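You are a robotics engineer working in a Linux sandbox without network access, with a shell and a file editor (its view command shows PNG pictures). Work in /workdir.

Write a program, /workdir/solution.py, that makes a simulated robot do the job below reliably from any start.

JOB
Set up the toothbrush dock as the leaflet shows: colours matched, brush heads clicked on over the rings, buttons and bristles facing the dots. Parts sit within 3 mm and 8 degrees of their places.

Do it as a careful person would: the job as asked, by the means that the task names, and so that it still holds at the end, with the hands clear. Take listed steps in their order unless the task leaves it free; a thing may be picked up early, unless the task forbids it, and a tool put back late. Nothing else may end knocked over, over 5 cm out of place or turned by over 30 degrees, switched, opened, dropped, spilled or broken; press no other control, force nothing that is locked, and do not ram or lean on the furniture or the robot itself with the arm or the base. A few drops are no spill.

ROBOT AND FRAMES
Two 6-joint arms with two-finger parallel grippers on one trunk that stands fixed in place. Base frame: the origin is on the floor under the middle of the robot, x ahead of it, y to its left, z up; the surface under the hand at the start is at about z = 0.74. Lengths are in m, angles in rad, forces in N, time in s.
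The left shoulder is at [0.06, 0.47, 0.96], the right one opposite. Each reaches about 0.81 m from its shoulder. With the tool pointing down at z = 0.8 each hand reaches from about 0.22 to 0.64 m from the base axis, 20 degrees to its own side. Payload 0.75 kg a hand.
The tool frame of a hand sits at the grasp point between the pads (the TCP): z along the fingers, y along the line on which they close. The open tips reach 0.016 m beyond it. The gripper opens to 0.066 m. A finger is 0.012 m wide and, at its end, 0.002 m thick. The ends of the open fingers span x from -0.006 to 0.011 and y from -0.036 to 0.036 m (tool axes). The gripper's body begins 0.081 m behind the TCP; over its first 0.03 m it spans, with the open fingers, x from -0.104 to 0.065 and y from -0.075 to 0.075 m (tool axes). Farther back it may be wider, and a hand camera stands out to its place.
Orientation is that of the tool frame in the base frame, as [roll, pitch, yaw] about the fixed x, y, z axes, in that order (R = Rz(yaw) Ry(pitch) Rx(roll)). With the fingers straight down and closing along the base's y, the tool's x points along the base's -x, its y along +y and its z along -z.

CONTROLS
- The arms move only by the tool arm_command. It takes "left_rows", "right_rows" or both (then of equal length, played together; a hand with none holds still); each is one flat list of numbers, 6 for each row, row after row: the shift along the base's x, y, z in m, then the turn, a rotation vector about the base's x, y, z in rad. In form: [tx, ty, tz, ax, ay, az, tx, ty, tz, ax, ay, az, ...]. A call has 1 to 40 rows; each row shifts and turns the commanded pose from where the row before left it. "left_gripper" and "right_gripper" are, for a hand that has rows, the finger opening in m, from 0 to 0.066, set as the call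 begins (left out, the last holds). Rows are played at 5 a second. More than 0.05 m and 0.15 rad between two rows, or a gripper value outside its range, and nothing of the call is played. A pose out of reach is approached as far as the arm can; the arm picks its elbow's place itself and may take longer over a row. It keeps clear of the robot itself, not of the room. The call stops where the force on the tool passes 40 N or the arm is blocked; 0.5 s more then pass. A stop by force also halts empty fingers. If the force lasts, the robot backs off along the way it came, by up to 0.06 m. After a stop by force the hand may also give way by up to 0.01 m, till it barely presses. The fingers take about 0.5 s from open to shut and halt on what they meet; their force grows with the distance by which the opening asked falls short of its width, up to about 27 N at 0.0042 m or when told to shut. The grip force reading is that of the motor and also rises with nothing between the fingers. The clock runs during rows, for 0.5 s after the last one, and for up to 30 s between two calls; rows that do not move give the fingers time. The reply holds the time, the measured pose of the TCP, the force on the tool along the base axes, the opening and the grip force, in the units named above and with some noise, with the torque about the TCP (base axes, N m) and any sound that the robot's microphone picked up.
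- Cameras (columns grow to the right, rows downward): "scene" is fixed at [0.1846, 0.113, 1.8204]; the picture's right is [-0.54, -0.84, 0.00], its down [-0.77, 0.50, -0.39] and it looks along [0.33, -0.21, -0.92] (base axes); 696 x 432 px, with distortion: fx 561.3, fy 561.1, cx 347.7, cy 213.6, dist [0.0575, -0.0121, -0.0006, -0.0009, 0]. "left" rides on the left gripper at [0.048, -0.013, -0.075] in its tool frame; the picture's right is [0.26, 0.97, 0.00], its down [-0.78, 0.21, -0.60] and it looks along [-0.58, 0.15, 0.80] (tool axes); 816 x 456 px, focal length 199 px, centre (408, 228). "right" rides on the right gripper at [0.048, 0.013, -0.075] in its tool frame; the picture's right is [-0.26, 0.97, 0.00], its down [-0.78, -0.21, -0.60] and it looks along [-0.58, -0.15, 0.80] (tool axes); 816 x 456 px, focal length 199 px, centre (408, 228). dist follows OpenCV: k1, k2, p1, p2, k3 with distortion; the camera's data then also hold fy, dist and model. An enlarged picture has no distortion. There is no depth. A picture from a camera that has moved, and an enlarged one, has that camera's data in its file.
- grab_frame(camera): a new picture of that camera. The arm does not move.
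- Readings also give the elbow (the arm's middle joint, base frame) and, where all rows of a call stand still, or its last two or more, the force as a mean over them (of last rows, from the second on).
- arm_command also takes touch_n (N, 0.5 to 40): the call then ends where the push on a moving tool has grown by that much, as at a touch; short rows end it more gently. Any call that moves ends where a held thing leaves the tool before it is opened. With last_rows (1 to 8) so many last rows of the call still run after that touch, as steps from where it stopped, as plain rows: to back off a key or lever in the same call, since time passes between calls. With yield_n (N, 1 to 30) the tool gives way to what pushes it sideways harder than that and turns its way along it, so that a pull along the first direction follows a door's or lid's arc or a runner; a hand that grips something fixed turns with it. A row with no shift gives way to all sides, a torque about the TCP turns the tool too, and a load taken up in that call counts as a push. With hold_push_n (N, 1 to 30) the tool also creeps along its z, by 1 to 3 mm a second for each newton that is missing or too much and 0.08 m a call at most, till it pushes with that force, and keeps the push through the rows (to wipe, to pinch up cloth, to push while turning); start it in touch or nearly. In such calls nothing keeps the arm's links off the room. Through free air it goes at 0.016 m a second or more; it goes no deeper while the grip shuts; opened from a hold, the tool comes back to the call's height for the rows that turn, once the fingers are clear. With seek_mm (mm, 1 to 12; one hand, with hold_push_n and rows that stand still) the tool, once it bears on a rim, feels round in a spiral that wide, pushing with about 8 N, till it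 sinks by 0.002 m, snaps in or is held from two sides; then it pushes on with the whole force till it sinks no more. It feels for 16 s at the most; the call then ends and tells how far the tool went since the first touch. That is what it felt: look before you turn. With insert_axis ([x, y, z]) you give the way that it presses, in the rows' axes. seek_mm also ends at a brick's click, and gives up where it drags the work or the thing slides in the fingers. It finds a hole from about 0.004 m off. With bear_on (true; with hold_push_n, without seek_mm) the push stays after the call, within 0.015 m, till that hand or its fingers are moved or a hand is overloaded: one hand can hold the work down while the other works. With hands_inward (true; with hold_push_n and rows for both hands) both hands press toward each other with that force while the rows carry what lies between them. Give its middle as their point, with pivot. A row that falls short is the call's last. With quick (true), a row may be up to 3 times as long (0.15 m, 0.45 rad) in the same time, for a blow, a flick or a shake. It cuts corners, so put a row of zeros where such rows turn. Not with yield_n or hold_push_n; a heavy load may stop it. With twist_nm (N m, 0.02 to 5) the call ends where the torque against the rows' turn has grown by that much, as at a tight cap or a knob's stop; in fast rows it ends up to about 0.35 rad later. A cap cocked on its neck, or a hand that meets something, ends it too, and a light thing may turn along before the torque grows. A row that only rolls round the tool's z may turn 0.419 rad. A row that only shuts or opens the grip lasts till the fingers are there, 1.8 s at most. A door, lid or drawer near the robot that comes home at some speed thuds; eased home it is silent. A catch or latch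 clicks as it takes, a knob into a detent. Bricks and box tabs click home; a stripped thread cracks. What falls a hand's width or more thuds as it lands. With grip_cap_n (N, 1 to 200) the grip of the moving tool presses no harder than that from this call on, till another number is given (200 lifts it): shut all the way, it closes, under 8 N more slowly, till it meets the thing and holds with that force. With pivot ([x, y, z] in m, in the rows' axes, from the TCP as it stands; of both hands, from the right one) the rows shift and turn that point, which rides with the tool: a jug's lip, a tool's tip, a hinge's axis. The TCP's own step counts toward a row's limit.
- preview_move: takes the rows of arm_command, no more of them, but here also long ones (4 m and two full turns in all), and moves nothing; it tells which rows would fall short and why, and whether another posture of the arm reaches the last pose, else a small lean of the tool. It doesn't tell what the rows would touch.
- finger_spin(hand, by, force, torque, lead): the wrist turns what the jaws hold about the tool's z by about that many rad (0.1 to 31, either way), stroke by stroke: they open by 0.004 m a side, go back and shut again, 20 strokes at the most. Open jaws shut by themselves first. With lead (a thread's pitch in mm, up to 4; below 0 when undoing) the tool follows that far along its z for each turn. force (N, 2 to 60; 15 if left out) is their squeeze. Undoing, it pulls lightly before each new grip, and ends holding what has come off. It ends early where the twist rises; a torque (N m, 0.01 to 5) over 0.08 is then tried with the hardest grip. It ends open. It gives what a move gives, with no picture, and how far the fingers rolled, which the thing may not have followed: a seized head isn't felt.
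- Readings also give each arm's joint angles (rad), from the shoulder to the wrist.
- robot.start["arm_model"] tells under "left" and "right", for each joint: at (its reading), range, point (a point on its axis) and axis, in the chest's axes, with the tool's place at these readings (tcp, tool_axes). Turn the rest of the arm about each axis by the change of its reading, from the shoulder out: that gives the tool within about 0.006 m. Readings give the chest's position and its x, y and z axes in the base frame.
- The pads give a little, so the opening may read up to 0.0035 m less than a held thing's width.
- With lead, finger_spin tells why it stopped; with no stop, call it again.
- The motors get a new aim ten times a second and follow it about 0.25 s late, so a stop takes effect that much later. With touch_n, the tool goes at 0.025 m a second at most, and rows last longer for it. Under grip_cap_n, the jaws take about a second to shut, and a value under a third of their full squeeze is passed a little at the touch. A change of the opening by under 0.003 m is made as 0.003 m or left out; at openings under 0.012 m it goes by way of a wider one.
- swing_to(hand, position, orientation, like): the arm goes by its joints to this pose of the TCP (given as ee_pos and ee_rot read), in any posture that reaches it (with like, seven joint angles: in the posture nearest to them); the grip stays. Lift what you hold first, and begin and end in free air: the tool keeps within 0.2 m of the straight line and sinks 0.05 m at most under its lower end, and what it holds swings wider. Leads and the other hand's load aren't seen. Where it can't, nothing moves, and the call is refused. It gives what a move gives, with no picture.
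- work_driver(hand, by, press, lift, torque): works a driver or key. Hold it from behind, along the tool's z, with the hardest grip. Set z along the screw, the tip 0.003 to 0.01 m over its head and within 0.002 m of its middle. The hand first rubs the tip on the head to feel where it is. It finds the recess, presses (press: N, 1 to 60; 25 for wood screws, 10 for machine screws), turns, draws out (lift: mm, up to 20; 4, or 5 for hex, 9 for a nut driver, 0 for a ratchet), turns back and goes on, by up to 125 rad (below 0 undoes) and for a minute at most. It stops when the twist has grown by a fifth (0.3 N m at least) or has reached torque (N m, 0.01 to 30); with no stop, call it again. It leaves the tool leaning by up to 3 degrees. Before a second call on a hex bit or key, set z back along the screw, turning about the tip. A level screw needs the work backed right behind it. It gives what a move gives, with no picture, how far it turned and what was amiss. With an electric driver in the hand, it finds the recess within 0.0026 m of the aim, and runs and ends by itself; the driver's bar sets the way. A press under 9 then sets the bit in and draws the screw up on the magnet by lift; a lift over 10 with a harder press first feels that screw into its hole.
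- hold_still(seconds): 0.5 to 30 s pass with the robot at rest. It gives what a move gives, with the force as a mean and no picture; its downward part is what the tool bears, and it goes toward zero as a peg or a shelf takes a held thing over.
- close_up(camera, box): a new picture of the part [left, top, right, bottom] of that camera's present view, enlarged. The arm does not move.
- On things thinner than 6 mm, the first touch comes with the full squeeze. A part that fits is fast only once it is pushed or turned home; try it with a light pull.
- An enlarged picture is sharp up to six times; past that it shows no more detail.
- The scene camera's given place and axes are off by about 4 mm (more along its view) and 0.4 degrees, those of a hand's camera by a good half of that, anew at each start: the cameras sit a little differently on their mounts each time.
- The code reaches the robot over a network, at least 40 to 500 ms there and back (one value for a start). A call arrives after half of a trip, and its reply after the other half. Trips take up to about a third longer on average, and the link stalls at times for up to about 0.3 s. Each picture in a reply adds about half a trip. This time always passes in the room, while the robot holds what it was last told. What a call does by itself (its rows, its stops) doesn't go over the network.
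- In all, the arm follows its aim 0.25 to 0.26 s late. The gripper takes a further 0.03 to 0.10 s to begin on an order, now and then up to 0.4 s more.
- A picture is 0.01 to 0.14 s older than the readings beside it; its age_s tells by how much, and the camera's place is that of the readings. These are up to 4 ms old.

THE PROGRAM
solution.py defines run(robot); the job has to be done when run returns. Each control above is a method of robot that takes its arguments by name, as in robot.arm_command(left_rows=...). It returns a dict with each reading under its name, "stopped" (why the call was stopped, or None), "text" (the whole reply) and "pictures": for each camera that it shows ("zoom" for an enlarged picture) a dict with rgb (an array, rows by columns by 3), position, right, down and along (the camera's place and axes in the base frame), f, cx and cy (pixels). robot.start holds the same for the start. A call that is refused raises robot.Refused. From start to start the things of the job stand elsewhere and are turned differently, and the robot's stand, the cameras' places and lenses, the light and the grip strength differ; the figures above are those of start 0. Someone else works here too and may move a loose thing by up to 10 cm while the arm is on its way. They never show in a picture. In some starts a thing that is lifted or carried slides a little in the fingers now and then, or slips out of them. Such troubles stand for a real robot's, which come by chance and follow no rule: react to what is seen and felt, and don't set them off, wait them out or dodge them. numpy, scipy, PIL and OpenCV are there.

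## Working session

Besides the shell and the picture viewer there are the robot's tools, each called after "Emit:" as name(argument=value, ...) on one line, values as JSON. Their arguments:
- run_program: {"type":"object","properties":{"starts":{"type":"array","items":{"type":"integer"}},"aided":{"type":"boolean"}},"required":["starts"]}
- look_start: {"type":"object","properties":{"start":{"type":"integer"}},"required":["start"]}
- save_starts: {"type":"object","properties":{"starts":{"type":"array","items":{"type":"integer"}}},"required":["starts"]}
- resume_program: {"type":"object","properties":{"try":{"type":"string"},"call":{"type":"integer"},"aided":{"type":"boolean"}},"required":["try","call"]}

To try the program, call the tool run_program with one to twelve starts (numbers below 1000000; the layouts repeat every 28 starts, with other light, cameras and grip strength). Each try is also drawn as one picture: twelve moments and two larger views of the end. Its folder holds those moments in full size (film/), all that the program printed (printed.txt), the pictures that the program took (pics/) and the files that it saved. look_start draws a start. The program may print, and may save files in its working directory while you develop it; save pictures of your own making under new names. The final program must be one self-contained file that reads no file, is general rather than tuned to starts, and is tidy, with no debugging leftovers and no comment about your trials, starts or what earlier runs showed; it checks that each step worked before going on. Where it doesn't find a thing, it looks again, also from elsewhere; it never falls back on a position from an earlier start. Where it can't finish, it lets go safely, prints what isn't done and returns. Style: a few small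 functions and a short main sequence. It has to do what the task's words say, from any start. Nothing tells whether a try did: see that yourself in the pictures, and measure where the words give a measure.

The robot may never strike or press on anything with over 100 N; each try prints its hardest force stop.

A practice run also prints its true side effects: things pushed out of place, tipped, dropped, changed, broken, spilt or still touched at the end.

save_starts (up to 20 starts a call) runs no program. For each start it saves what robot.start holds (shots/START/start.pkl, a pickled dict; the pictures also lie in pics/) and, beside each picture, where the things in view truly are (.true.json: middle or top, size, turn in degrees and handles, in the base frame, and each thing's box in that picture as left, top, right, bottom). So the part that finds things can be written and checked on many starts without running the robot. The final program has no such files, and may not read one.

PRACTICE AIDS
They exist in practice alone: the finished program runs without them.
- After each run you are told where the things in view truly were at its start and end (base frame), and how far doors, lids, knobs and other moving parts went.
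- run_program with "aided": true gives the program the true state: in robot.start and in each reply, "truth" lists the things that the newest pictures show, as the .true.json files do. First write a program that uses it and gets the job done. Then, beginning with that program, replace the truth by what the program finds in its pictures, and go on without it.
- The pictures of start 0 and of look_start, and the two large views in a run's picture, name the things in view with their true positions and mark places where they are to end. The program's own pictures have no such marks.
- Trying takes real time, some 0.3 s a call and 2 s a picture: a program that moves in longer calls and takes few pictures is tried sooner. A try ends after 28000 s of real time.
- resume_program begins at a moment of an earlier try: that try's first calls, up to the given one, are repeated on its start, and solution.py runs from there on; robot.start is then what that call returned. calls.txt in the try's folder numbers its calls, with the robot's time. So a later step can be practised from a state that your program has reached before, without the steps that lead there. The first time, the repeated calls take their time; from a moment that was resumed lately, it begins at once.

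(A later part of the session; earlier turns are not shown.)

```bash
cd /workdir && cat src/d_view.py src/e_arm.py
```

```text
# ---------------------------------------------------------------- pictures

FAINT = 0.09


def tint(rgb):
    """Colour without its brightness: red against green, and blue against both."""
    r, g, b = np.moveaxis(np.log(np.asarray(rgb, np.float32) + 12), -1, 0)
    return np.stack([(r - g) * 0.707, (b - (r + g) / 2) * 0.816], -1)


def sample(image, uv):
    """Values of an image at an array (rows x columns x 2) of pixel places."""
    uv = uv.astype(np.float32)
    return cv2.remap(image, uv[..., 0], uv[..., 1], cv2.INTER_LINEAR, borderMode=cv2.BORDER_REPLICATE)


class View:
    """A picture with the pose of its camera and the shapes that may stand in the way."""

    def __init__(self, picture, T, white=(1, 1, 1), blockers=()):
        self.rgb = picture["rgb"].astype(np.float32) / np.float32(white)
        self.f = np.array([picture["f"], picture.get("fy", picture["f"])])
        self.centre = np.array([picture["cx"], picture["cy"]]) - 0.5
        if "dist" in picture:
            K = np.array([[self.f[0], 0, self.centre[0]], [0, self.f[1], self.centre[1]], [0, 0, 1]])
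            self.rgb = cv2.undistort(self.rgb, K, np.array(picture["dist"], float))
        self.size = np.array(self.rgb.shape[1::-1])
        self.T, self.blockers = T, list(blockers)
        self.soft = cv2.GaussianBlur(self.rgb, (0, 0), 0.8)
        self.tint, self.planes = tint(self.soft), {}

    @property
    def eye(self):
        return self.T[:3, 3]

    def project(self, P):
        q = apply(inv(self.T), P)
        return q[..., :2] / np.maximum(q[..., 2:], 1e-3) * self.f + self.centre

    def ray(self, uv):
        q = (np.asarray(uv, float) - self.centre) / self.f
        return unit(np.concatenate([q, np.ones(q.shape[:-1] + (1,))], -1)) @ self.T[:3, :3].T

    def at_height(self, uv, z):
        d = self.ray(uv)
        return self.eye + d * ((z - self.eye[2]) / np.minimum(d[..., 2:], -1e-3))

    def shows(self, P, border=3, skip=None):
        uv = self.project(P)
        seen = ((uv > border) & (uv < self.size - 1 - border)).all(-1)
        for shape, T in self.blockers:
            if shape is not skip:
                seen &= ~shape.hides(apply(inv(T), self.eye), apply(inv(T), P), 0.8 * MM)
        return seen

    def plane(self, kind):
        """An image that is high where the picture looks like this kind."""
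        if kind not in self.planes:
            if kind == "any":
                value = np.log(self.soft + 12)
            elif kind in ("light", "dark"):
                value = np.log(self.soft.mean(2) + 12) * (-1.5 if kind == "dark" else 1.5)
            elif kind == "shade":
                level = np.log(self.soft.mean(2) + 12)
                value = np.clip((np.percentile(level[:len(level) // 2], 60) - level) / 0.5, 0, 0.9)
            else:
                hue = unit(TINTS[kind])
                along, across = self.tint @ hue, np.abs(self.tint @ [-hue[1], hue[0]])
                value = np.clip((along - 1.6 * across) / norm(TINTS[kind]), 0, 0.9)
            self.planes[kind] = value.astype(np.float32)
        return self.planes[kind]

    def outline(self, shape, T):
        """The edges of a shape at pose T that this picture should show, with pixels and normals."""
        kinds, P, along, out = shape.edges(apply(inv(T), self.eye))
        W = apply(T, P)
        uv = self.project(W)
        tangent = unit(self.project(apply(T, P + 0.1 * MM * along)) - uv)
        normal = tangent @ np.array([[0, 1], [-1, 0]])
        normal *= np.sign((normal * (self.project(apply(T, P + 0.1 * MM * out)) - uv)).sum(1))[:, None]
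        keep = self.shows(W, skip=shape)
        return kinds[keep], P[keep], uv[keep], normal[keep]

    def contrast(self, kinds, uv, normal, width):
        """How well each place (edges x trials x 2) looks like its edge."""
        score = np.zeros(uv.shape[:2], np.float32)
        for kind in set(kinds):
            rows = kinds == kind
            off = normal[rows, None] * width
            step, change = (sample(self.plane(k), uv[rows] - off) - sample(self.plane(k), uv[rows] + off) for k in (kind, "any"))
            score[rows] = norm(change) if kind == "any" else step + (kind in TINTS) * np.clip(step, 0, 0.05) * 8 * norm(change)
        return score

    def seek_edges(self, kinds, uv, normal, reach):
        """For each edge point, how far along its normal the picture has that edge, and whether it does."""
        s = np.arange(-reach - 4, reach + 4.1, 0.5)
        places = uv[:, None] + normal[:, None] * s[:, None]
        score = self.contrast(kinds, places, normal, 1.5)
        rows = np.arange(len(uv))
        best = (np.minimum(score, 0.5 + 0.1 * score) * np.exp(-0.5 * (s / reach) ** 2) * (np.abs(s) <= reach)).argmax(1)
        best = np.clip(best, 8, len(s) - 9)
        side = normal[:, None, ::-1] * [1, -1]
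        profile = sum(sample(self.rgb, places + k * side) for k in (-1, 0, 1))
        colour = unit(profile[rows, best + 5] - profile[rows, best - 5])
        slope = gaussian_filter1d((profile * colour[:, None]).sum(2), 1.8, axis=1, order=1)
        near = best[:, None] + np.arange(-5, 6)
        peak = near[rows, slope[rows[:, None], near].argmax(1)]
        a, b, c = (slope[rows, peak + k] for k in (-1, 0, 1))
        sub = np.clip(0.5 * (a - c) / np.minimum(a - 2 * b + c, -1e-6), -1, 1)
        return s[peak] + 0.5 * sub, (score[rows, best] > FAINT) & (np.abs(peak - best) < 5)


def best_shift(view, shape, T, reach):
    """The pose T, moved across the view by up to reach pixels to where its outline matches best."""
    kinds, P, uv, normal = view.outline(shape, T)
    if len(P) < 8:
        return T
    every = slice(None, None, 1 + len(P) // 160)
    step = max(1.5, reach / 24)
    grid = np.stack(np.meshgrid(*[np.arange(-reach, reach + 0.1, step)] * 2), -1).reshape(-1, 2)
    middle = apply(T, P.mean(0))
    nearness = norm(middle - view.eye) / norm(apply(T, P[every]) - view.eye)
    score = view.contrast(kinds[every], uv[every, None] + grid * nearness[:, None, None], normal[every], max(2.0, step))
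    weight = np.array([1.0 if k in TINTS else 0.4 for k in kinds[every]])
    score = weight @ np.clip(score, -0.1, 0.5) / weight.sum() * (1 - 0.15 * (norm(grid) / reach) ** 2)
    ray = view.ray(view.project(middle) + grid[score.argmax()])
    return shifted(T, view.eye + ray * norm(middle - view.eye) - middle)


def fit(view, shape, T, spread, reach=(6, 4, 3, 2, 2), prior=None):
    """Refine the pose T of a shape on its edges in a view.

    spread is how far (m, rad; base axes) it may differ from prior. Returns the pose and the share of edges found."""
    prior = T if prior is None else prior
    stiff = 1 / np.asarray(spread, float)
    share = 0.0
    for r in reach:
        kinds, P, uv, normal = view.outline(shape, T)
        if len(P) < 8:
            return T, 0.0
        miss, ok = view.seek_edges(kinds, uv, normal, r)
        slopes = [((view.project(apply(moved(T, d), P)) - uv) * normal).sum(1) for d in np.eye(6) * 1e-5]
        J, miss = np.array(slopes).T[ok] / 1e-5, miss[ok]
        step = np.zeros(6)
        for scale in np.geomspace(r, max(0.4, r / 5), 6):
            w = 0.5 / (1 + ((miss - J @ step) / scale) ** 2) ** 2
            step = np.linalg.solve((J.T * w) @ J + np.diag(stiff ** 2), (J.T * w) @ miss + stiff ** 2 * gap(T, prior))
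        T = moved(T, step)
        share = (np.abs(miss - J @ step) < 1.0).sum() / len(P)
    return T, share


def support(view, shape, T):
    """How many edge points of a shape the picture shows where they belong, and how many it should show."""
    kinds, _, uv, normal = view.outline(shape, T)
    if len(uv) == 0:
        return np.zeros(2, int)
    miss, ok = view.seek_edges(kinds, uv, normal, 2)
    return np.array([(ok & (np.abs(miss) < 1)).sum(), len(uv)])


def colour_score(view, shape, T):
    """How well the colours match the marks of a shape, up to 0.9."""
    total = sum(weight * sample(view.plane(kind), view.project(apply(T, p))[None, None])[0, 0] for kind, p, weight in shape.marks)
    return total / len({kind for kind, _, _ in shape.marks})


def proposals(view, shape, stances, known, count):
    """The poses on the table, near the camera, at which the colours of a wide view suit a thing best."""
    cell = 3 * MM
    xs, ys = (view.eye[i] + np.arange(-130, 131) * cell for i in (0, 1))
    grid = np.stack(np.meshgrid(xs, ys, 0, indexing="ij"), -1)[:, :, 0]
    free, levels = np.ones(view.size[::-1], np.float32), {}
    for points in known:
        cv2.fillConvexPoly(free, cv2.convexHull(np.clip(view.project(points), -2000, 3000).astype(np.int32)), 0)
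    free[[0, -1]] = free[:, [0, -1]] = 0

    def level(kind, z):
        if (kind, z) not in levels:
            levels[kind, z] = sample(view.plane(kind) * free, view.project(grid + UP * (TABLE + (z + 1) * cell)))
        return levels[kind, z]

    scores = np.zeros((len(stances),) + grid.shape[:2], np.float32)
    for score, stance in zip(scores, stances):
        for kind, p, weight in shape.marks:
            x, y, z = np.rint(apply(stance, p) / cell).astype(int)
            score += weight * np.roll(level(kind, z), (-x, -y), (0, 1))
    best = scores.max(0) / len({kind for kind, _, _ in shape.marks})
    best[(norm(grid[..., :2] - view.eye[:2]) > 0.33) | (grid[..., 0] > 0.8) | (grid[..., 0] < 0.22)] = 0
    found = []
    while len(found) < count and best.max() > 0.14:
        i, j = np.unravel_index(best.argmax(), best.shape)
        found.append(shifted(stances[scores[:, i, j].argmax()], grid[i, j] + UP * TABLE))
        best[norm(grid - grid[i, j]) < 0.03] = 0
    return found


# ---------------------------------------------------------------- arms

UPPER_ARM, FOREARM, HAND = np.array([0.06, 0.0, 0.3]), 0.3, 0.1998
TOOL_AXES = np.array([[0, 0, 1], [0, 1, 0], [-1, 0, 0]], float)
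JOINT_LOW = np.array([-3.05, -1.81, 0.04, -3.05, 0.0, -3.05])
JOINT_HIGH = np.array([3.05, 1.22, 3.1, 3.05, 2.19, 3.05])
STIFFNESS = np.array([200, 290, 350, 70, 200, 70])
JOINT_STEP = np.array([0.06, 0.06, 0.07, 0.11, 0.11, 0.13])
OPEN = 0.066


def about(axis, angle):
    """Rotation matrices about the x, y or z axis (0, 1, 2)."""
    R = np.zeros(np.shape(angle) + (3, 3))
    i, j = (axis + 1) % 3, (axis + 2) % 3
    R[..., axis, axis] = 1
    R[..., i, i] = R[..., j, j] = np.cos(angle)
    R[..., j, i], R[..., i, j] = np.sin(angle), -np.sin(angle)
    return R


def forward(shoulder, q):
    """Tool poses for joint angles (... x 6)."""
    q = np.moveaxis(np.asarray(q, float), -1, 0)
    upper = about(2, q[0]) @ about(1, q[1])
    fore = upper @ about(1, q[2] - np.pi / 2)
    T = np.zeros(q.shape[1:] + (4, 4))
    T[..., :3, :3] = fore @ about(0, q[3]) @ about(1, q[4]) @ about(0, q[5]) @ TOOL_AXES
    T[..., :3, 3] = shoulder + upper @ UPPER_ARM + FOREARM * fore[..., 0] + HAND * T[..., :3, 2]
    T[..., 3, 3] = 1
    return T


def backward(shoulder, T):
    """Joint angles for tool poses; out of reach the elbow comes out straight."""
    w = T[..., :3, 3] - HAND * T[..., :3, 2] - shoulder
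    a, d, crook = norm(UPPER_ARM), norm(w), np.arctan2(UPPER_ARM[0], UPPER_ARM[2])
    elbow = np.arccos(np.clip((d ** 2 - a ** 2 - FOREARM ** 2) / (2 * a * FOREARM), -1, 1))
    lean = np.arccos(w[..., 2] / d) - np.arctan2(FOREARM * np.sin(elbow), a + FOREARM * np.cos(elbow))
    q = [np.arctan2(w[..., 1], w[..., 0]), lean - crook, elbow + crook]
    M = np.swapaxes(about(2, q[0]) @ about(1, q[1] + q[2] - np.pi / 2), -1, -2) @ T[..., :3, :3] @ TOOL_AXES.T
    return np.stack(q + [np.arctan2(M[..., 1, 0], -M[..., 2, 0]), np.arccos(np.clip(M[..., 0, 0], -1, 1)),
                         np.arctan2(M[..., 0, 1], M[..., 0, 2])], -1)


def jacobian(shoulder, q, point=(0, 0, 0)):
    """How a point of the tool shifts, and the tool turns, with each joint."""
    T = forward(shoulder, q + np.r_[np.zeros((1, 6)), np.eye(6) * 1e-5]) @ pose(point)
    return np.array([gap(T[0], B) for B in T[1:]]).T / 1e-5


def friction(q):
    """For each joint: how far its aim must be set off against gravity, and its dead band to either side."""
    elbow = UPPER_ARM[0] * np.cos(q[1]) + UPPER_ARM[2] * np.sin(q[1])
    fore = FOREARM * np.sin(q[1] + q[2])
    hand = 0.09 * (np.sin(q[1] + q[2]) * np.cos(q[4]) + np.cos(q[1] + q[2]) * np.sin(q[4]) * np.cos(q[3]))
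    on_elbow = 9.8 * fore + 6.4 * hand
    on_shoulder = 17.2 * elbow + on_elbow
    sag = np.array([0, -3.7 * on_shoulder, -3.0 * on_elbow, 0, 0, 0])
    return sag * 1e-3, np.array([2.0, 7 + 2.1 * on_shoulder, 2.3 * on_elbow, 1.5, 1.5, 1.5]) * 1e-3


def camera_pose(picture):
    axes = np.array([picture["right"], picture["down"], picture["along"]], float).T
    return pose(picture["position"], Rotation.from_matrix(axes).as_matrix())


class Retry(Exception):
    """A step did not work out; look again and plan anew."""


class Lost(Retry):
    """A thing is not where it was."""

    def __init__(self, thing, T):
        super().__init__("the " + thing.name + " is not where it was")
        self.thing, self.near = thing, T[:3, 3]


class Failure(Exception):
    """The job cannot be carried on."""


class Arm:
    """One arm, driven by its joints' true angles: the readings plus the offsets that the camera has shown."""

    def __init__(self, robot, side):
        self.robot, self.side = robot, side
        start = robot.start
        self.shoulder = np.add(start["chest position"], np.array(start["arm_model"][side]["point"][1]) @ start["chest axes"])
        self.offset, self.slack = np.zeros(6), np.zeros(6)
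        self.load = None
        self.take(start)
        self.aim = self.aim_for(self.read, self.slack)
        self.mount = self.given_mount = inv(self.T) @ camera_pose(start["pictures"][side])
        self.lens = start["pictures"][side]

    def take(self, reply):
        read = pose(reply[self.side + "_ee_pos"], Rotation.from_euler("xyz", reply[self.side + "_ee_rot"]).as_matrix())
        self.read, self.width = backward(self.shoulder, read), reply[self.side + "_grip_width"]
        self.reply = reply

    @property
    def q(self):
        return self.read + self.offset

    @property
    def T(self):
        """The tool's pose."""
        return forward(self.shoulder, self.q)

    def joints(self, T):
        return backward(self.shoulder, T)

    def aim_for(self, read, slack):
        return forward(self.shoulder, read + friction(read)[0] + slack)

    def send(self, aims, opening=None, **options):
        """Plays the rows that lead from the present aim through these."""
        rows = []
        for aim in aims:
            step = gap(self.aim, aim)
            n = int(max(norm(step[:3]) / 0.049, norm(step[3:]) / 0.148)) + 1
            rows, self.aim = rows + [step / n] * n, aim
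        if opening is not None:
            options[self.side + "_gripper"] = float(np.clip(opening, 0, OPEN))
        for i in range(0, len(rows), 40):
            self.take(self.robot.arm_command(**{self.side + "_rows": np.ravel(rows[i:i + 40]).tolist()}, **options))
            if self.reply["stopped"]:
                self.aim = forward(self.shoulder, self.read)
                raise Retry(self.reply["stopped"])

    def grip(self, opening, squeeze=200):
        self.send([self.aim], opening, grip_cap_n=squeeze)

    def follow(self, path, opening=None, extra=0, touching=False):
        """Moves through a list of joint angles, one a row, with the aims set ahead by the joints' friction.

        What is then still missing is put down to friction, unless the tool may be touching something."""
        begin, read, slack, aims = self.read, self.read, self.slack, []
        for q in path:
            step = q - self.offset - read
            slack = np.where(np.abs(step) > 4e-4, np.sign(step) * friction(read + step)[1], slack)
            if not aims and len(path) > 1 and not touching:
                aims.append(self.aim_for(read, slack))
            read = read + step
            aims.append(self.aim_for(read, slack + extra))
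        self.send(aims, opening)
        band = friction(self.read)[1]
        went = (np.abs(self.read - begin) > 4e-3) & (np.abs(slack) > 0.99 * friction(read)[1]) & (slack * (self.read - begin) > 0)
        self.slack = np.where(went, np.sign(slack) * band, np.clip(slack + read - self.read, -band, band))
        if not touching:
            self.aim = self.aim_for(self.read, self.slack)

    def line(self, start, goal, step):
        """Joint angles along a straight line of the tool."""
        way = gap(start, goal)
        n = int(max(norm(way[:3]) / step, norm(way[3:]) / (5 * step))) + 1
        return self.joints(np.array([moved(start, way * (k + 1) / n) for k in range(n)]))

    def glide(self, goal, step=0.012, **options):
        self.follow(self.line(self.T, goal, step), **options)

    def yielding(self, point, force):
        """How far the soft joints give way to a force that the tool puts on this point."""
        return jacobian(self.shoulder, self.q, apply(inv(self.T), point))[:3].T @ force / STIFFNESS
```

```bash
cd /workdir && cat src/f_world.py src/g_plan.py src/h_move.py
```

```text
# ---------------------------------------------------------------- what stands where

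FAR, HIGH = 0.67, TABLE + 0.165


def white_of(rgb):
    """The colour cast of the brightest pixels that are not clipped."""
    pixels = rgb.reshape(-1, 3).astype(float)
    pixels = pixels[pixels.max(1) < 250]
    cast = np.median(pixels[pixels.min(1) >= np.percentile(pixels.min(1), 85)], 0)
    return cast / cast.mean()


class World:
    """The arms and all that is known about the things on the table."""

    def __init__(self, robot):
        self.robot = robot
        self.arms = [Arm(robot, side) for side in ("left", "right")]
        self.white = {arm: white_of(arm.lens["rgb"]) for arm in self.arms}
        self.dock = Thing("dock", dock_shape(), standing(120))
        self.trays = [Thing("tray", tray_shape(), standing(45, np.pi)) for _ in range(2)]
        self.steps = leaflet_steps(self.dock)
        self.parts = list(dict.fromkeys(part for step in self.steps for seat in step for part in seat.parts))
        self.stands, self.surveying, self.high = [], True, HIGH

    @property
    def things(self):
        return [thing for thing in [self.dock] + self.trays + self.stands + self.parts if thing.T is not None]

    def obstacles(self, skip=None):
        return [(thing.shape, thing.T) for thing in self.things if thing is not skip]

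    def look(self, arm, around=None):
        """A view from an arm's camera: all of it, or enlarged so that it just holds these points."""
        size, zoom = np.array(arm.lens["rgb"].shape[1::-1]), 1
        if around is not None:
            q = apply(inv(arm.T @ arm.mount), around)
            uv = np.clip(q[:, :2] / np.maximum(q[:, 2:], 0.01) * arm.lens["f"] + size / 2, 0, size)
            zoom = min(6, (size / (np.ptp(uv, axis=0) + 16)).min())
        if zoom < 1.2:
            picture = self.robot.grab_frame(camera=arm.side)["pictures"][arm.side]
        else:
            half = size / zoom / 2
            middle = np.clip((uv.min(0) + uv.max(0)) / 2, half, size - half)
            box = [int(x) for x in (*(middle - half), *(middle + half))]
            picture = self.robot.close_up(camera=arm.side, box=box)["pictures"]["zoom"]
        arm.read = arm.joints(camera_pose(picture) @ inv(arm.given_mount))
        return View(picture, arm.T @ arm.mount, self.white[arm], self.obstacles() + [(finger_shape(arm.width), arm.T)])

    def floor(self, P):
        """The height of the table, tray or dock under these points."""
        height = np.full(np.shape(P)[:-1], TABLE)
        for thing, half, top in [(tray, (0.105, 0.13), TRAY_FLOOR) for tray in self.trays] + [(self.dock, (0.146, 0.042), DOCK_FLOOR)]:
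            if thing.T is not None:
                height[(np.abs(apply(inv(thing.T), P)[..., :2]) < half).all(-1)] = TABLE + top
        return height

    def unseen(self, P, radii):
        """How far spheres reach in where something may stand unseen: behind or beside the work, or low in a survey."""
        height = P[..., 2] - TABLE
        behind = P[..., 0] + radii - (FAR + 0.3 * height)
        edge = max([tray.T[1, 3] + 0.13 for tray in self.trays if tray.T is not None] + [0.36])
        beside = np.minimum(np.minimum(P[..., 1] + radii - edge, P[..., 0] + radii - 0.5), 0.15 - height + radii)
        low = (self.high - P[..., 2] + radii) * self.surveying
        return np.maximum(np.maximum(behind, beside), np.maximum(low, 0)).max(-1)

    def free_spots(self, part):
        """Places on the bare table or a tray with room around them."""
        P = np.stack(np.meshgrid(np.arange(0.34, 0.63, 0.035), np.arange(-0.35, 0.36, 0.035), TABLE), -1).reshape(-1, 3)
        P[:, 2] = self.floor(P)
        P = P[P[:, 2] < TABLE + DOCK_FLOOR / 2]
        room = clearance(P[:, None] + UP * 0.008, np.zeros(1), self.obstacles(skip=part), 0.06)
        return [Seat("spot", None, p / MM, 4, [part]) for p in P[room > part.shape.balls()[:, 3].max() + 0.022]]


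# ---------------------------------------------------------------- planning

LEANS = np.array([-20, 0, 15, 30, 40, 50, 62, 75, 90]) * DEG
TURNS = np.arange(24) * 15 * DEG
BACK_OFF, LIFT, HOVER = 0.045, 0.03, 0.008
NO_WAY, DETOUR = 1e3, 9


def downward(azimuth, lean):
    """Orientation of a tool that points down, leaning toward an azimuth, its camera on the lower side."""
    return about(2, azimuth) @ about(1, -np.asarray(lean)) @ np.diag([-1.0, 1, -1])


class Grasps:
    """The ways to hold a part: tool poses in its frame (kinds x turns about its axis), with widths and costs.

    If the part is being held, the last kind is that hold."""

    def __init__(self, part):
        pad = np.array([3.5 * MM, 0, part.pad])
        kinds = []
        for height, width, turns in part.grips:
            for lean in LEANS:
                R = downward(0, lean)
                tips = (np.array([[-1.9, 0, 15.5], [8.1, 0, 15.5]]) * MM - pad) @ R[2]
                allowed = np.isin(np.arange(0, 360, 15), turns)
                kinds.append((pose(max(height * MM, 0.9 * MM - tips.min()) * UP - R @ pad, R), width * MM,
                              np.where(allowed, 1.5 * (lean < 10 * DEG), NO_WAY)))
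        if isinstance(part.carrier, Arm):
            kinds.append((inv(part.place), part.carrier.width + 1.5 * MM, np.zeros(len(TURNS))))
        first, self.widths, self.costs = map(np.array, zip(*kinds))
        self.poses = np.array([pose(turn=UP * turn) for turn in TURNS]) @ first[:, None]
        for failed in part.failed:
            self.costs += 4 * (norm((self.poses - failed)[..., :3, :3].reshape(self.costs.shape + (9,))) < 0.6)


def strain(arm, tools):
    """A cost that grows as the arm nears the end of its reach, of a joint's range, or a straight wrist."""
    q = backward(arm.shoulder, tools)
    stretch = norm(tools[..., :3, 3] - HAND * tools[..., :3, 2] - arm.shoulder)
    spare = np.minimum(q - JOINT_LOW, JOINT_HIGH - q)[..., [0, 1, 3, 4, 5]].min(-1)
    cost = (np.maximum(stretch - 0.575, 0) / 0.012) ** 2 + (np.maximum(0.45 - spare, 0) / 0.25) ** 2
    return np.where((stretch > 0.598) | (spare < 0.1), NO_WAY, cost + 0.3 * q[..., 3] ** 2)


def spheres(arm, tools, balls):
    """Middles and radii of the balls that ride on these tool poses, with those of the forearm."""
    P = np.einsum("...ij,nj->...ni", tools[..., :3, :3], balls[:, :3]) + tools[..., None, :3, 3]
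    q = backward(arm.shoulder, tools)
    along = (about(2, q[..., 0]) @ about(1, q[..., 1] + q[..., 2] - np.pi / 2))[..., None, :, 0]
    forearm = (tools[..., :3, 3] - HAND * tools[..., :3, 2])[..., None, :] - along * np.array([0.05, 0.1, 0.16, 0.22])[:, None]
    return np.concatenate([P, forearm], -2), np.r_[balls[:, 3], [0.04] * 4]


def clearance(P, radii, obstacles, enough=0.03):
    """The least gap between spheres and (shape, pose) obstacles."""
    least = np.full(P.shape[:-1], enough)
    for shape, T in obstacles:
        B = np.array(shape.blocks)
        low, high = np.c_[B[:, :2] - B[:, 2:4], B[:, 5]].min(0), np.c_[B[:, :2] + B[:, 2:4], B[:, 6]].max(0)
        local = apply(inv(T), P)
        near = (np.abs(local - (low + high) / 2) - (high - low) / 2).max(-1) < enough + radii
        least[near] = np.minimum(least[near], shape.distance(local[near]) - np.broadcast_to(radii, near.shape)[near])
    return least.min(-1)


def rate(world, arm, part, grasps, T, lift, quick=False):
    """For each grasp of a part at pose T: the cost of taking or leaving it there, and the best opening."""
    G = grasps.poses
    tools = T @ G
    cost = np.max([strain(arm, x) for x in (tools, pose(UP * lift) @ tools, tools @ pose(-UP * BACK_OFF))], 0)
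    cost[np.abs(tools[..., 2, 1]) > 0.15] = NO_WAY
    foot = np.einsum("...ji,...j->...i", G[..., :3, :3], -G[..., :3, 3]) - arm.mount[:3, 3]
    cost += (np.maximum(np.arctan2(foot[..., 0], foot[..., 2]) / DEG - 3, 0) / 5) ** 2
    cost += ((np.arccos(np.clip(-tools[..., 2, 2], -1, 1)) - 25 * DEG) / (30 * DEG)) ** 2
    opening = np.zeros(cost.shape)
    others = world.obstacles(skip=part)
    for width in () if quick else set(grasps.widths):
        ok = (cost < NO_WAY) & (grasps.widths == width)[:, None]
        if not ok.any():
            continue
        way_in = np.array([tools[ok] @ pose(-UP * d) for d in np.linspace(0, BACK_OFF, 5)])
        way_up = np.array([pose(UP * d) @ tools[ok] for d in np.linspace(0, lift, 3)])
        held = clearance(*spheres(arm, way_up, hand_balls(width)), others).min(0)
        openings = np.minimum(width + np.array([20, 13, 8]) * MM, OPEN)
        gaps = []
        for wide in openings:
            P, radii = spheres(arm, way_in, hand_balls(wide))
            gaps.append(np.minimum(clearance(P, radii, others + [(part.shape, T)]).min(0), held))
        room = np.max(gaps, 0)
        low = (P[0, ..., 2] - radii).min(-1) < min(apply(T, part.shape.points())[:, 2].min(), TABLE + DOCK_FLOOR) - 0.5 * MM
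        cost[ok] += NO_WAY * (low | (room < 1.5 * MM)) + (np.maximum(9 * MM - room, 0) / (3.5 * MM)) ** 2
        cost[ok] += (world.unseen(P, radii).max(0) / 0.012) ** 2
        opening[ok] = openings[np.argmax(gaps, 0)]
    return cost, opening


def push_cost(arm, tools):
    """Where a part is pressed on, the wrist should bear little of that."""
    q = backward(arm.shoulder, tools)
    forearm = (about(2, q[..., 0]) @ about(1, q[..., 1] + q[..., 2] - np.pi / 2))[..., 0]
    torque = np.cross(tools[..., :3, 2], UP)
    return (np.abs((torque * forearm).sum(-1)) / 0.5) ** 2 + (norm(torque) / 0.6) ** 2


def joined(take, leave):
    """The summed costs of all grasps, for each turn that the part makes between the two (turn x kind x turn)."""
    steps = np.arange(len(TURNS))
    return take + np.moveaxis(leave[..., (steps[:, None] + steps) % len(TURNS)], -2, 0)


class Move:
    """The cheapest of some carries by one arm, to a seat or to a spot on the way."""

    def __init__(self, arm, part, seat, grasps, costs, take, leave):
        turn, kind, at = np.unravel_index(costs.argmin(), costs.shape)
        self.cost, self.arm, self.part, self.seat = costs.min(), arm, part, seat
        self.grasp, self.width, self.turn = grasps.poses[kind, at], grasps.widths[kind], pose(turn=UP * TURNS[turn])
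        self.take_opening, self.leave_opening = take[kind, at], leave[kind, (at + turn) % len(TURNS)]

    @property
    def goal(self):
        return self.seat.T @ self.turn


def carries(world, seat, part):
    """Yields the best carries straight to the seat, then a list of those to free spots from which it can be reached."""
    grasps = Grasps(part)
    takes, leaves = {}, {}
    for arm in world.arms:
        if isinstance(part.carrier, Arm):
            cost = np.full(grasps.costs.shape, NO_WAY)
            cost[-1, 0] *= arm is not part.carrier
            takes[arm] = cost, cost
        else:
            cost, opening = rate(world, arm, part, grasps, part.T, LIFT)
            takes[arm] = cost + grasps.costs, opening
        cost, opening = rate(world, arm, part, grasps, shifted(seat.T, UP * 4 * MM), seat.depth + HOVER)
        leaves[arm] = cost + (part.kind == "head") * push_cost(arm, seat.T @ grasps.poses), opening
    yield [Move(arm, part, seat, grasps, joined(takes[arm][0], leaves[arm][0])[:1 if part.keyed else None], takes[arm][1], leaves[arm][1])
           for arm in world.arms]

    def by_way_of(spot, quick):
        rests = {arm: rate(world, arm, part, grasps, spot.T, HOVER, quick) for arm in world.arms}
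        onward = np.min([joined(leaves[arm][0] + grasps.costs, rests[arm][0]).min((1, 2)) for arm in world.arms], 0)
        onward = DETOUR + (onward[:, None, None] if part.keyed else onward.min())
        return min((Move(arm, part, spot, grasps, joined(takes[arm][0], rests[arm][0]) + onward, takes[arm][1], rests[arm][1])
                    for arm in world.arms), key=lambda move: move.cost)

    spots = sorted(world.free_spots(part), key=lambda spot: by_way_of(spot, True).cost)
    yield [by_way_of(spot, False) for spot in spots[:15:3]]


def plan(world, seat, parts):
    """The best carry of one of these parts toward a seat."""
    offers = [carries(world, seat, part) for part in parts]
    moves = [move for offer in offers for move in next(offer)]
    if min(move.cost for move in moves) > DETOUR + 3:
        moves += [move for offer in offers for move in next(offer)]
    return min(moves, key=lambda move: move.cost)


# ---------------------------------------------------------------- moving

def hand_and_load(arm, opening=0):
    balls = hand_balls(max(arm.width, opening))
    if arm.load:
        load = arm.load.shape.balls()
        balls = np.r_[balls, np.c_[apply(arm.load.place, load[:, :3]), load[:, 3]]]
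    return balls


def room(world, arm, tools, balls):
    """The least gap, up to 3 cm, that the hand has at these poses."""
    P, radii = spheres(arm, tools, balls)
    above = (P[..., 2] - radii).min(-1) - TABLE
    return np.min([clearance(P, radii, world.obstacles(skip=arm.load)), above, 0.03 - world.unseen(P, radii)], 0)


def travel(world, arm, goal, opening=None):
    """Takes the hand and its load to a pose: up and back as far as needed, across, and down again."""
    balls = hand_and_load(arm, opening or 0)

    def gaps(path):
        return room(world, arm, forward(arm.shoulder, path), balls)

    def ways_out(T):
        """Straight ways from T to places with more room, each with its cost and the room at its end."""
        home = unit((arm.shoulder - T[:3, 3]) * [1, 1, 0])
        for up in (0, 0.03, 0.06, 0.1, 0.14, 0.19):
            for back in (0 * UP, -0.05 * T[:3, 2], 0.05 * home, 0.11 * home):
                shift = UP * up + back
                if not shift.any() or strain(arm, shifted(T, shift)) < NO_WAY:
                    path = np.r_[[arm.joints(T)], arm.line(T, shifted(T, shift), 0.016)]
                    free = gaps(path)
                    yield norm(shift) + 60 * max(min(free[0], 0.012) - MM - free.min(), 0), path, free[-1]

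    outs, ins = list(ways_out(arm.T)), list(ways_out(goal))
    pairs = [(a[0] + b[0] + 20 * max(0.025 - min(a[2], b[2]), 0), a, b) for a in outs for b in ins]
    best, route = np.inf, None
    for bound, a, b in sorted(pairs, key=lambda pair: pair[0]):
        if bound >= best:
            break
        rows = int(np.abs((b[1][-1] - a[1][-1]) / JOINT_STEP).max()) + 2
        across = np.linspace(a[1][-1], b[1][-1], 2 * rows + 1)
        cost = a[0] + b[0] + 20 * max(0.025 - gaps(across).min(), 0)
        if cost < best:
            best, route = cost, np.r_[a[1][1:], across[2::2], b[1][-2::-1]]
    arm.follow(route, opening)


def park(world, arm):
    """Takes a hand up and to its own side, out of the other's way."""
    goal = pose((0.32, arm.shoulder[1], 1.05), downward(0, 20 * DEG))
    if norm(gap(arm.T, goal)[:3]) > 0.05:
        travel(world, arm, goal)


def make_way(world, arm):
    park(world, world.arms[1 - world.arms.index(arm)])


def viewpoint(world, arm, point, distance, azimuth, lean):
    """The cost and tool pose of the best view of a point from about this distance and direction."""
    azimuths, leans, scales = np.meshgrid(TURNS, np.arange(-15, 61, 7.5) * DEG, (0.85, 1, 1.2, 1.45))
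    tools = np.zeros(leans.shape + (4, 4))
    tools[..., :3, :3], tools[..., 3, 3] = downward(azimuths, leans), 1
    sight = arm.mount[:3, 3] + distance * scales[..., None] * unit(np.array([-0.12, 0, 1]))
    tools[..., :3, 3] = point - np.einsum("...ij,...j->...i", tools[..., :3, :3], sight)
    cost = strain(arm, tools) + (wrap(azimuths - azimuth) / 0.4) ** 2 + ((leans - lean) / 0.2) ** 2 + (np.log(scales) / 0.25) ** 2
    best = np.argsort(cost, axis=None)[:200]
    tools, cost = tools.reshape(-1, 4, 4)[best], cost.ravel()[best]
    cost += ((0.03 - room(world, arm, tools, hand_and_load(arm))) / 0.004) ** 2
    return cost.min(), tools[cost.argmin()]


def bearing(arm, point):
    return np.arctan2(*(point - arm.shoulder)[1::-1])


def peer(world, arms, point, distance, turn=0.0, lean=0.0, azimuth=None):
    """Aims the camera of the best placed of some arms at a point. turn counts from the arm's own direction."""
    views = {arm: viewpoint(world, arm, point, distance, bearing(arm, point) + turn if azimuth is None else azimuth, lean)
             for arm in arms}
    arm = min(views, key=lambda arm: views[arm][0])
    make_way(world, arm)
    if views[arm][0] < NO_WAY:
        travel(world, arm, views[arm][1])
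    return arm
```

```bash
cd /workdir && cat src/i_find.py src/j_work.py
```

```text
# ---------------------------------------------------------------- finding things

POSTS = [(0.46, 0.0), (0.48, -0.36), (0.5, 0.26), (0.6, -0.36), (0.36, -0.2), (0.36, 0.16), (0.5, 0.48), (0.5, -0.16),
         (0.62, 0.2), (0.36, -0.5), (0.66, -0.14), (0.68, -0.5), (0.36, 0.44), (0.7, 0.05)]
COARSE = (12, 8, 5, 3, 2)


def pixels(view, shape, T, length):
    return length * view.f[0] / norm(apply(T, shape.middle) - view.eye)


def spread_of(shift, height, tilt, yaw):
    return np.array([shift * MM, shift * MM, height * MM, tilt, tilt, yaw])


def track(view, thing, reach, spread, T=None):
    """Finds a thing again within reach (mm) of its pose. Returns the new pose and the share of its edges found."""
    T = thing.T if T is None else T
    start = best_shift(view, thing.shape, T, max(pixels(view, thing.shape, T, reach * MM), 4))
    return max((fit(view, thing.shape, first, spread, COARSE, T) for first in (start, T)), key=lambda found: found[1])


def best_turn(view, shape, T, spread):
    """The best fit among the turns of a pose about its own axis, and by how many edge points it beats the others."""
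    found = [fit(view, shape, T @ pose(turn=UP * roll), spread, (18,) + COARSE)[0] for roll in np.arange(8) * 45 * DEG]
    scores = np.array([support(view, shape, placed) @ [2, -1] for placed in found])
    best = found[scores.argmax()]
    others = [score for score, placed in zip(scores, found) if norm(gap(best, placed)[3:]) > 30 * DEG]
    return best, scores.max() - max(others, default=0)


def examine(world, arm, thing, T, rough=False):
    """Checks a proposed pose in a close-up. Returns the refined pose, or None."""
    shape, is_part = thing.shape, thing in world.parts
    thing.put(T)
    view = world.look(arm, apply(T, shape.points(0.015)))
    thing.put(None)
    spread = spread_of(10, 4, 0.02, 0.3) if tilt_of(T) < 0.5 else spread_of(10, 4, 0.2, 0.2)
    found, keyed = [], is_part and thing.keyed
    for roll in np.arange(4 if keyed else 1) * 90 * DEG:
        start = T @ pose(turn=UP * roll)
        middle = apply(start, shape.middle)
        seen_at = apply(best_shift(view, shape, start, pixels(view, shape, T, 0.014)), shape.middle)
        height = middle[2] + is_part * (world.floor(seen_at) - TABLE)
        start = shifted(start, view.at_height(view.project(seen_at), height) - middle)
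        found.append(fit(view, shape, start, spread_of(20, 20, 0.08, 0.1) if rough else spread, (18,) + COARSE)[0])
    T, lead = max(found, key=lambda placed: support(view, shape, placed) @ [2, -1]), np.inf
    if keyed and colour_score(view, shape, T) > 0.1:
        T, lead = best_turn(view, shape, T, spread)
    seen, due = support(view, shape, T)
    whole = len(shape.edges(apply(inv(T), view.eye))[1])
    good = seen > 0.56 * due and seen > 0.47 * whole and colour_score(view, shape, T) > 0.15 and lead > 12
    note(view, thing, T, seen, due, whole, good, lead)
    return T if good else None


def note(*a):
    pass


def silhouettes(world, arm, thing):
    """Groups of points round what is already known, so that it isn't taken for this thing."""
    groups = [apply(part.T, part.shape.points(3 * MM)) for part in world.parts if part.T is not None]
    if thing.kind == "tray":
        groups += [apply(tray.T, tray.shape.points()) for tray in world.trays if tray.T is not None]
    if world.dock.T is not None and thing is not world.dock:
        groups += [apply(world.dock.T, np.array(circle(9, 22, 8, (x, -26))) * MM) for x in SOCKETS.values()]
    groups += [apply(arm.T, corners) for corners in finger_shape(arm.width).corners]
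    eye = arm.T @ arm.mount
    return [points for points in groups if apply(inv(eye), points)[:, 2].min() > 0.005]


def identify(world, arm, view, thing, fallen=False, rough=False):
    """Looks for a thing in a wide view, standing and maybe lying. Returns its pose, or None."""
    known = silhouettes(world, arm, thing)
    for lies in (False, True)[:1 + fallen]:
        stances = [T for T in thing.stances if (tilt_of(T) > 0.5) == lies]
        for T in proposals(view, thing.shape, stances, known, 2) if stances else []:
            T = examine(world, arm, thing, T, rough)
            twins = [other for other in world.things if other.kind == thing.kind and other is not thing]
            if T is not None and all(norm((other.T - T)[:3] @ np.r_[thing.shape.middle, 1]) > 0.012 for other in twins):
                return T
    return None


def search(world, things, near=None, arms=None, rough=False):
    """Looks from one place after another, then from other sides, until these things are found."""
    posts = [np.array([*post, TABLE]) for post in POSTS]
    if near is not None:
        near = np.array([*near[:2], TABLE])
        posts = sorted(posts + [near], key=lambda post: norm(post - near))
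    rounds = [(post, turn, 0.3 - 0.04 * abs(turn)) for turn in (0, 0.9, -0.9) for post in posts]
    world.surveying = True
    for count, (post, turn, distance) in enumerate(rounds):
        if all(thing.T is not None for thing in things):
            break
        arm = peer(world, arms or world.arms, post, distance, turn)
        view = world.look(arm)
        for thing in things:
            if thing.T is None:
                thing.put(identify(world, arm, view, thing, near is not None or count > 3, rough))
    world.surveying = False
    return all(thing.T is not None for thing in things)


def survey(world, near=None):
    """Finds the dock, the trays and all loose parts anew, and notes the holders and pegs in which parts stand."""
    loose = [part for part in world.parts if part.carrier is None]
    things = [world.dock] * (near is not None) + sorted(loose + world.trays, key=lambda thing: (thing.kind == "tray") + 2 * (thing.kind == "ring"))
    world.high = max([HIGH] + [apply(thing.T, thing.shape.points())[:, 2].max() + 0.015 for thing in world.things if not isinstance(thing.carrier, Arm)])
    for thing in things:
        thing.put(None)
    search(world, things, near)
    for thing in [world.dock] + loose:
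        if thing.T is None:
            raise Failure("the " + thing.name + " was not found")
    for thing in world.trays + [world.dock]:
        if thing.T is not None:
            thing.put(upright((*thing.T[:2, 3], TABLE), yaw_of(thing.T)))
    for part in loose:
        if part.kind in STANDS and tilt_of(part.T) < 0.2 and world.floor(part.T[:3, 3]) > TABLE:
            world.stands.append(Thing(part.kind + " stand", stand_shape(*STANDS[part.kind])))
            world.stands[-1].put(part.T)


# ---------------------------------------------------------------- calibration

def calibrate_mount(world, arm):
    """Corrects the camera's place on the hand by where it sees the open fingers."""
    fingers = finger_shape(arm.width)
    fingers.solids = []
    view = world.look(arm, apply(arm.T, [(5 * MM, y, z) for y in (-0.047, 0.047) for z in (0.018, -0.02)]))
    view.blockers = []
    T, share = fit(view, fingers, best_shift(view, fingers, arm.T, 60), spread_of(4, 4, 1e-4, 1e-4), COARSE, arm.T)
    print("mount", arm.side, share, gap(arm.T, T) * 1e3)
    if share > 0.7:
        arm.mount = inv(T) @ view.T


def solve_offsets(world, sights):
    """Sets the joint offsets and the dock's pose that best explain all sights of it. Returns the largest miss."""
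    def dock(x):
        return upright((x[12], x[13], TABLE), x[14])

    def misses(x):
        offsets = dict(zip(world.arms, (x[:6], x[6:12])))
        return np.array([gap(forward(arm.shoulder, read + offsets[arm]) @ arm.mount @ seen, dock(x)) for arm, read, seen in sights])

    first = np.r_[world.arms[0].offset, world.arms[1].offset, world.dock.T[:2, 3], yaw_of(world.dock.T)]
    x = least_squares(lambda x: np.r_[(misses(x) / spread_of(2.5, 2.5, 0.008, 0.008)).ravel(), x[:12] / 0.03], first).x
    world.arms[0].offset, world.arms[1].offset = x[:6], x[6:12]
    world.dock.put(dock(x))
    return norm(misses(x)[:, :3]).max()


def calibrate(world):
    """Finds the dock, and learns the true joint angles and the colour cast from views of it by both hands."""
    dock, sights = world.dock, []
    for arm in world.arms:
        calibrate_mount(world, arm)
    if not search(world, [dock], rough=True):
        raise Failure("the dock was not found")
    world.surveying = True
    for arm in world.arms[::-1]:
        for turn, lean, distance in ((0, 0, 0.3), (0.9, 0.3, 0.27), (0, 0.7, 0.33), (-0.9, 0.3, 0.27), (0, 0.2, 0.4), (0.4, 0, 0.25)):
            peer(world, [arm], dock.T[:3, 3], distance, turn, lean)
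            if arm.mount is arm.given_mount:
                calibrate_mount(world, arm)
            view, last = world.look(arm), dock.T
            T = identify(world, arm, view, dock, rough=True)
            dock.put(last)
            if T is not None:
                plate = apply(T, np.array([(x, y, 20) for x in range(-130, 131, 4) for y in range(-42, 43, 4)]) * MM)
                world.white[arm] = white_of(sample(view.rgb, view.project(plate[view.shows(plate, skip=dock.shape)])[None]) * world.white[arm])
                sights.append((arm, arm.read, inv(view.T) @ T))
                miss = solve_offsets(world, sights)
                print("calib", arm.side, miss * 1e3, arm.offset * 1e3, world.white[arm] * 100)


# ---------------------------------------------------------------- picking and placing

def refind(world, arm, part, reach):
    """Measures a part again in a close-up before the fingers close on it."""
    expected = part.T
    view = world.look(arm, apply(expected, part.shape.points(reach * MM / 2)))
    spread = spread_of(4, 3, 0.02, 0.03) if tilt_of(expected) < 0.2 else spread_of(4, 3, 0.05, 0.05)
    T, share = track(view, part, reach, spread)
    if share < 0.45:
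        raise Lost(part, expected)
    if part.keyed and share < 0.7:
        turned, lead = best_turn(view, part.shape, T, spread_of(4, 3, 0.02, 0.3))
        if lead > 12 and norm(gap(T, turned)[3:]) > 30 * DEG:
            part.put(turned)
            raise Retry("the " + part.name + " faces another way")
    part.put(T)


def pick(world, move):
    """Closes the fingers on a part and lifts it."""
    arm, part = move.arm, move.part
    make_way(world, arm)
    travel(world, arm, part.T @ move.grasp @ pose(-UP * BACK_OFF), move.take_opening)
    for reach, back in ((12, 0.02), (5, 0)):
        refind(world, arm, part, reach)
        arm.glide(part.T @ move.grasp @ pose(-UP * back), 0.008)
    refind(world, arm, part, 4)
    for _ in range(5):
        miss = gap(arm.T, part.T @ move.grasp)[:3]
        print("pick miss", miss * 1e3)
        if norm(miss) < 1.3 * MM:
            break
        arm.glide(shifted(arm.T, 0.7 * miss), 0.005, touching=miss[2] < -3 * MM)
    part.failed.append(move.grasp)
    if norm(miss) > 3 * MM:
        raise Retry("the fingers did not get round the " + part.name)
    arm.grip(0, part.squeeze)
    print("width", arm.width * 1e3, move.width * 1e3)
    if not -4.5 * MM < arm.width - move.width < 2 * MM:
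        arm.grip(move.take_opening)
        raise Retry("the fingers did not close on the " + part.name)
    arm.load = part
    part.put(shifted(part.T, -arm.T[:3, 1] * apply(inv(arm.T) @ part.T, UP * move.grasp[2, 3])[1]), arm)
    arm.glide(shifted(arm.T, UP * LIFT), 0.006)
    check_load(arm, world.look(arm, apply(part.T, part.shape.points(6 * MM))))
    part.failed.pop()


def check_load(arm, view):
    """Measures how the part now sits in the fingers."""
    part = arm.load
    for reach, spread in ((4, spread_of(3, 3, 0.04, 0.03)), (14, spread_of(10, 10, 0.2, 0.2))):
        T, share = track(view, part, reach, spread)
        if share > 0.55:
            return part.put(T, arm)
    raise Retry("the " + part.name + " is not seen in the fingers")


def offset(move):
    """Shift and turn of the carried part from its goal."""
    return gap(move.goal, move.part.T)


def sight(world, move):
    """Measures the carried part and its base in one picture."""
    arm, part, base = move.arm, move.part, move.seat.base
    around = apply(move.goal, np.r_[np.eye(3), -np.eye(3)] * (0.05 if base is world.dock else 0.025))
    view = world.look(arm, np.r_[apply(part.T, part.shape.points()), around])
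    check_load(arm, view)
    if base is not None:
        T, share = track(view, base, 9, spread_of(4, 4, 0.015, 0.02))
        if share < 0.45:
            raise Lost(base, base.T)
        base.put(T, base.carrier)


def steer(move, height, aside=0, touching=False):
    """Brings the carried part to a height over its goal, and most of the way to it sideways."""
    miss = UP * height + aside - offset(move)[:3]
    move.arm.glide(shifted(move.arm.T, miss * [0.7, 0.7, 1]), 0.005, touching=touching)
    print("  h %.1f" % (height * 1e3), offset(move) * 1e3, move.arm.reply[move.arm.side + "_wrist_force"])


def lower(move, start, aside):
    """Lowers the carried part in short steps until it bears on something. Returns its height over the goal."""
    entry = move.seat.entry
    heights = entry + 1.5 * MM - 3.2 * MM * np.arange(-8, 12)
    for height in heights[(heights < start - MM) & (heights > (-4.5 if move.seat.base else -12) * MM)]:
        steer(move, height, aside, touching=height < entry)
        if height < entry and offset(move)[2] > height + 3.5 * MM:
            break
    return offset(move)[2]


def insert(world, move):
    """Carries the part over its seat and lowers it in, feeling round where it catches on a rim."""
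    arm, part, seat = move.arm, move.part, move.seat
    rests = 5.5 * MM if part.kind == "head" or seat.base is None else 2.5 * MM
    travel(world, arm, shifted(move.goal, UP * (seat.depth + 0.02)) @ inv(part.place))
    height = seat.depth + 0.006
    for attempt in range(9):
        sight(world, move)
        arm.glide(shifted(move.goal, UP * (height + 0.005)) @ inv(part.place), 0.006)
        aside = 0.5 * MM * (attempt // 2) * np.array([np.cos(2.4 * attempt), np.sin(2.4 * attempt), 0])
        steer(move, height, aside)
        sight(world, move)
        lower(move, height, aside)
        sight(world, move)
        print("attempt", attempt, part.name, offset(move) * 1e3)
        if offset(move)[2] < rests:
            return
        height = max(offset(move)[2], seat.entry) + 0.005
        arm.glide(shifted(arm.T, UP * (height - offset(move)[2])), 0.005)
    raise Retry("the " + part.name + " does not go in")


def press(move):
    """Pushes a head home, straight and ever harder, until it snaps. Returns whether it did."""
    arm, part = move.arm, move.part
    q, bias = arm.joints(shifted(move.goal, UP * 3 * MM) @ inv(part.place)), np.zeros(6)
    for force in np.arange(4, 38, 3):
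        arm.send([arm.aim_for(q - arm.offset, arm.yielding(part.T[:3, 3], -UP * force) + bias)] * 2)
        print("  F", force, offset(move) * 1e3, arm.reply[arm.side + "_wrist_force"])
        if "snap" in arm.reply["text"]:
            return True
        miss = gap(part.T, move.goal) * [1, 1, 0, 1, 1, 1]
        bias += 0.5 * np.linalg.solve(jacobian(arm.shoulder, arm.q, part.place[:3, 3]), miss)
    return False


def let_go(arm, opening):
    """Eases off, opens the fingers and backs away along them."""
    arm.send([arm.aim_for(arm.read, 0)])
    arm.slack = np.zeros(6)
    part, T = arm.load, arm.load.T
    arm.grip(opening)
    arm.load = None
    part.put(T)
    arm.glide(arm.T @ pose(-UP * BACK_OFF), 0.008)


def check_seat(world, arm, move):
    """Looks whether the part that was let go has stayed where it belongs."""
    part, seat = move.part, move.seat
    view = world.look(arm, np.r_[apply(part.T, part.shape.points(0.006)), apply(move.goal, np.r_[np.eye(3), -np.eye(3)] * 0.035)])
    if seat.base is not None:
        seat.base.put(track(view, seat.base, 6, spread_of(4, 4, 0.015, 0.02))[0], seat.base.carrier)
    T, share = track(view, part, 6, spread_of(3, 3, 0.04, 0.05))
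    miss = gap(move.goal, T)
    print("placed", part.name, seat.name, "%.2f" % share, miss * 1e3)
    part.put(T)
    if share < 0.35:
        raise Lost(part, T)
    if seat.base is not None:
        if norm(miss[:3]) > 3 * MM or norm(miss[3:5 + part.keyed]) > 7 * DEG:
            raise Retry("the " + part.name + " does not sit right")
        part.put(move.goal, seat.base)
        seat.part = part


def place(world, move):
    """Seats the carried part, or stands it on a spot."""
    arm, part, seat = move.arm, move.part, move.seat
    insert(world, move)
    snapped = part.kind != "head" or seat.base is None or press(move)
    let_go(arm, move.leave_opening)
    if not snapped:
        raise Retry("the head did not snap on")
    part.put(move.goal, seat.base)
    check_seat(world, arm, move)


def carry(world, seat):
    """Takes a part to a seat, or to a free spot on the way there."""
    held = [arm.load for arm in world.arms if arm.load]
    if not held:
        move = plan(world, seat, [part for part in seat.parts if part.carrier is None])
        print(">>", seat.name, move.arm.side, "%.1f" % move.cost, move.seat.name, move.grasp[:3, 3] * 1e3, "lean %.0f" % (np.arccos(-move.grasp[2, 2]) / DEG))
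        if move.cost >= NO_WAY:
            raise Failure("no way to " + seat.name)
        pick(world, move)
        held = [move.part]
    move = plan(world, seat, held)
    print("  >", "%.1f" % move.cost, move.seat.name)
    if move.cost >= NO_WAY:
        raise Failure("no way to " + seat.name)
    place(world, move)


def recover(world, trouble):
    """Finds out what the hands still hold, gets them clear, and looks for what has moved."""
    near = trouble.near if isinstance(trouble, Lost) else None
    for arm in world.arms:
        if arm.load:
            arm.grip(0, arm.load.squeeze)
            if arm.width < 4 * MM:
                near = arm.load.T[:3, 3]
                arm.load.put(arm.load.T)
                arm.load = None
                arm.grip(OPEN)
    if near is not None:
        survey(world, near)


def fill(world, seat):
    """Gets a part into a seat, trying again after troubles."""
    for _ in range(8):
        try:
            carry(world, seat)
        except Retry as trouble:
            print("!! RETRY", trouble)
            recover(world, trouble)
        if seat.part:
            return
    raise Failure("no luck with " + seat.name)
```

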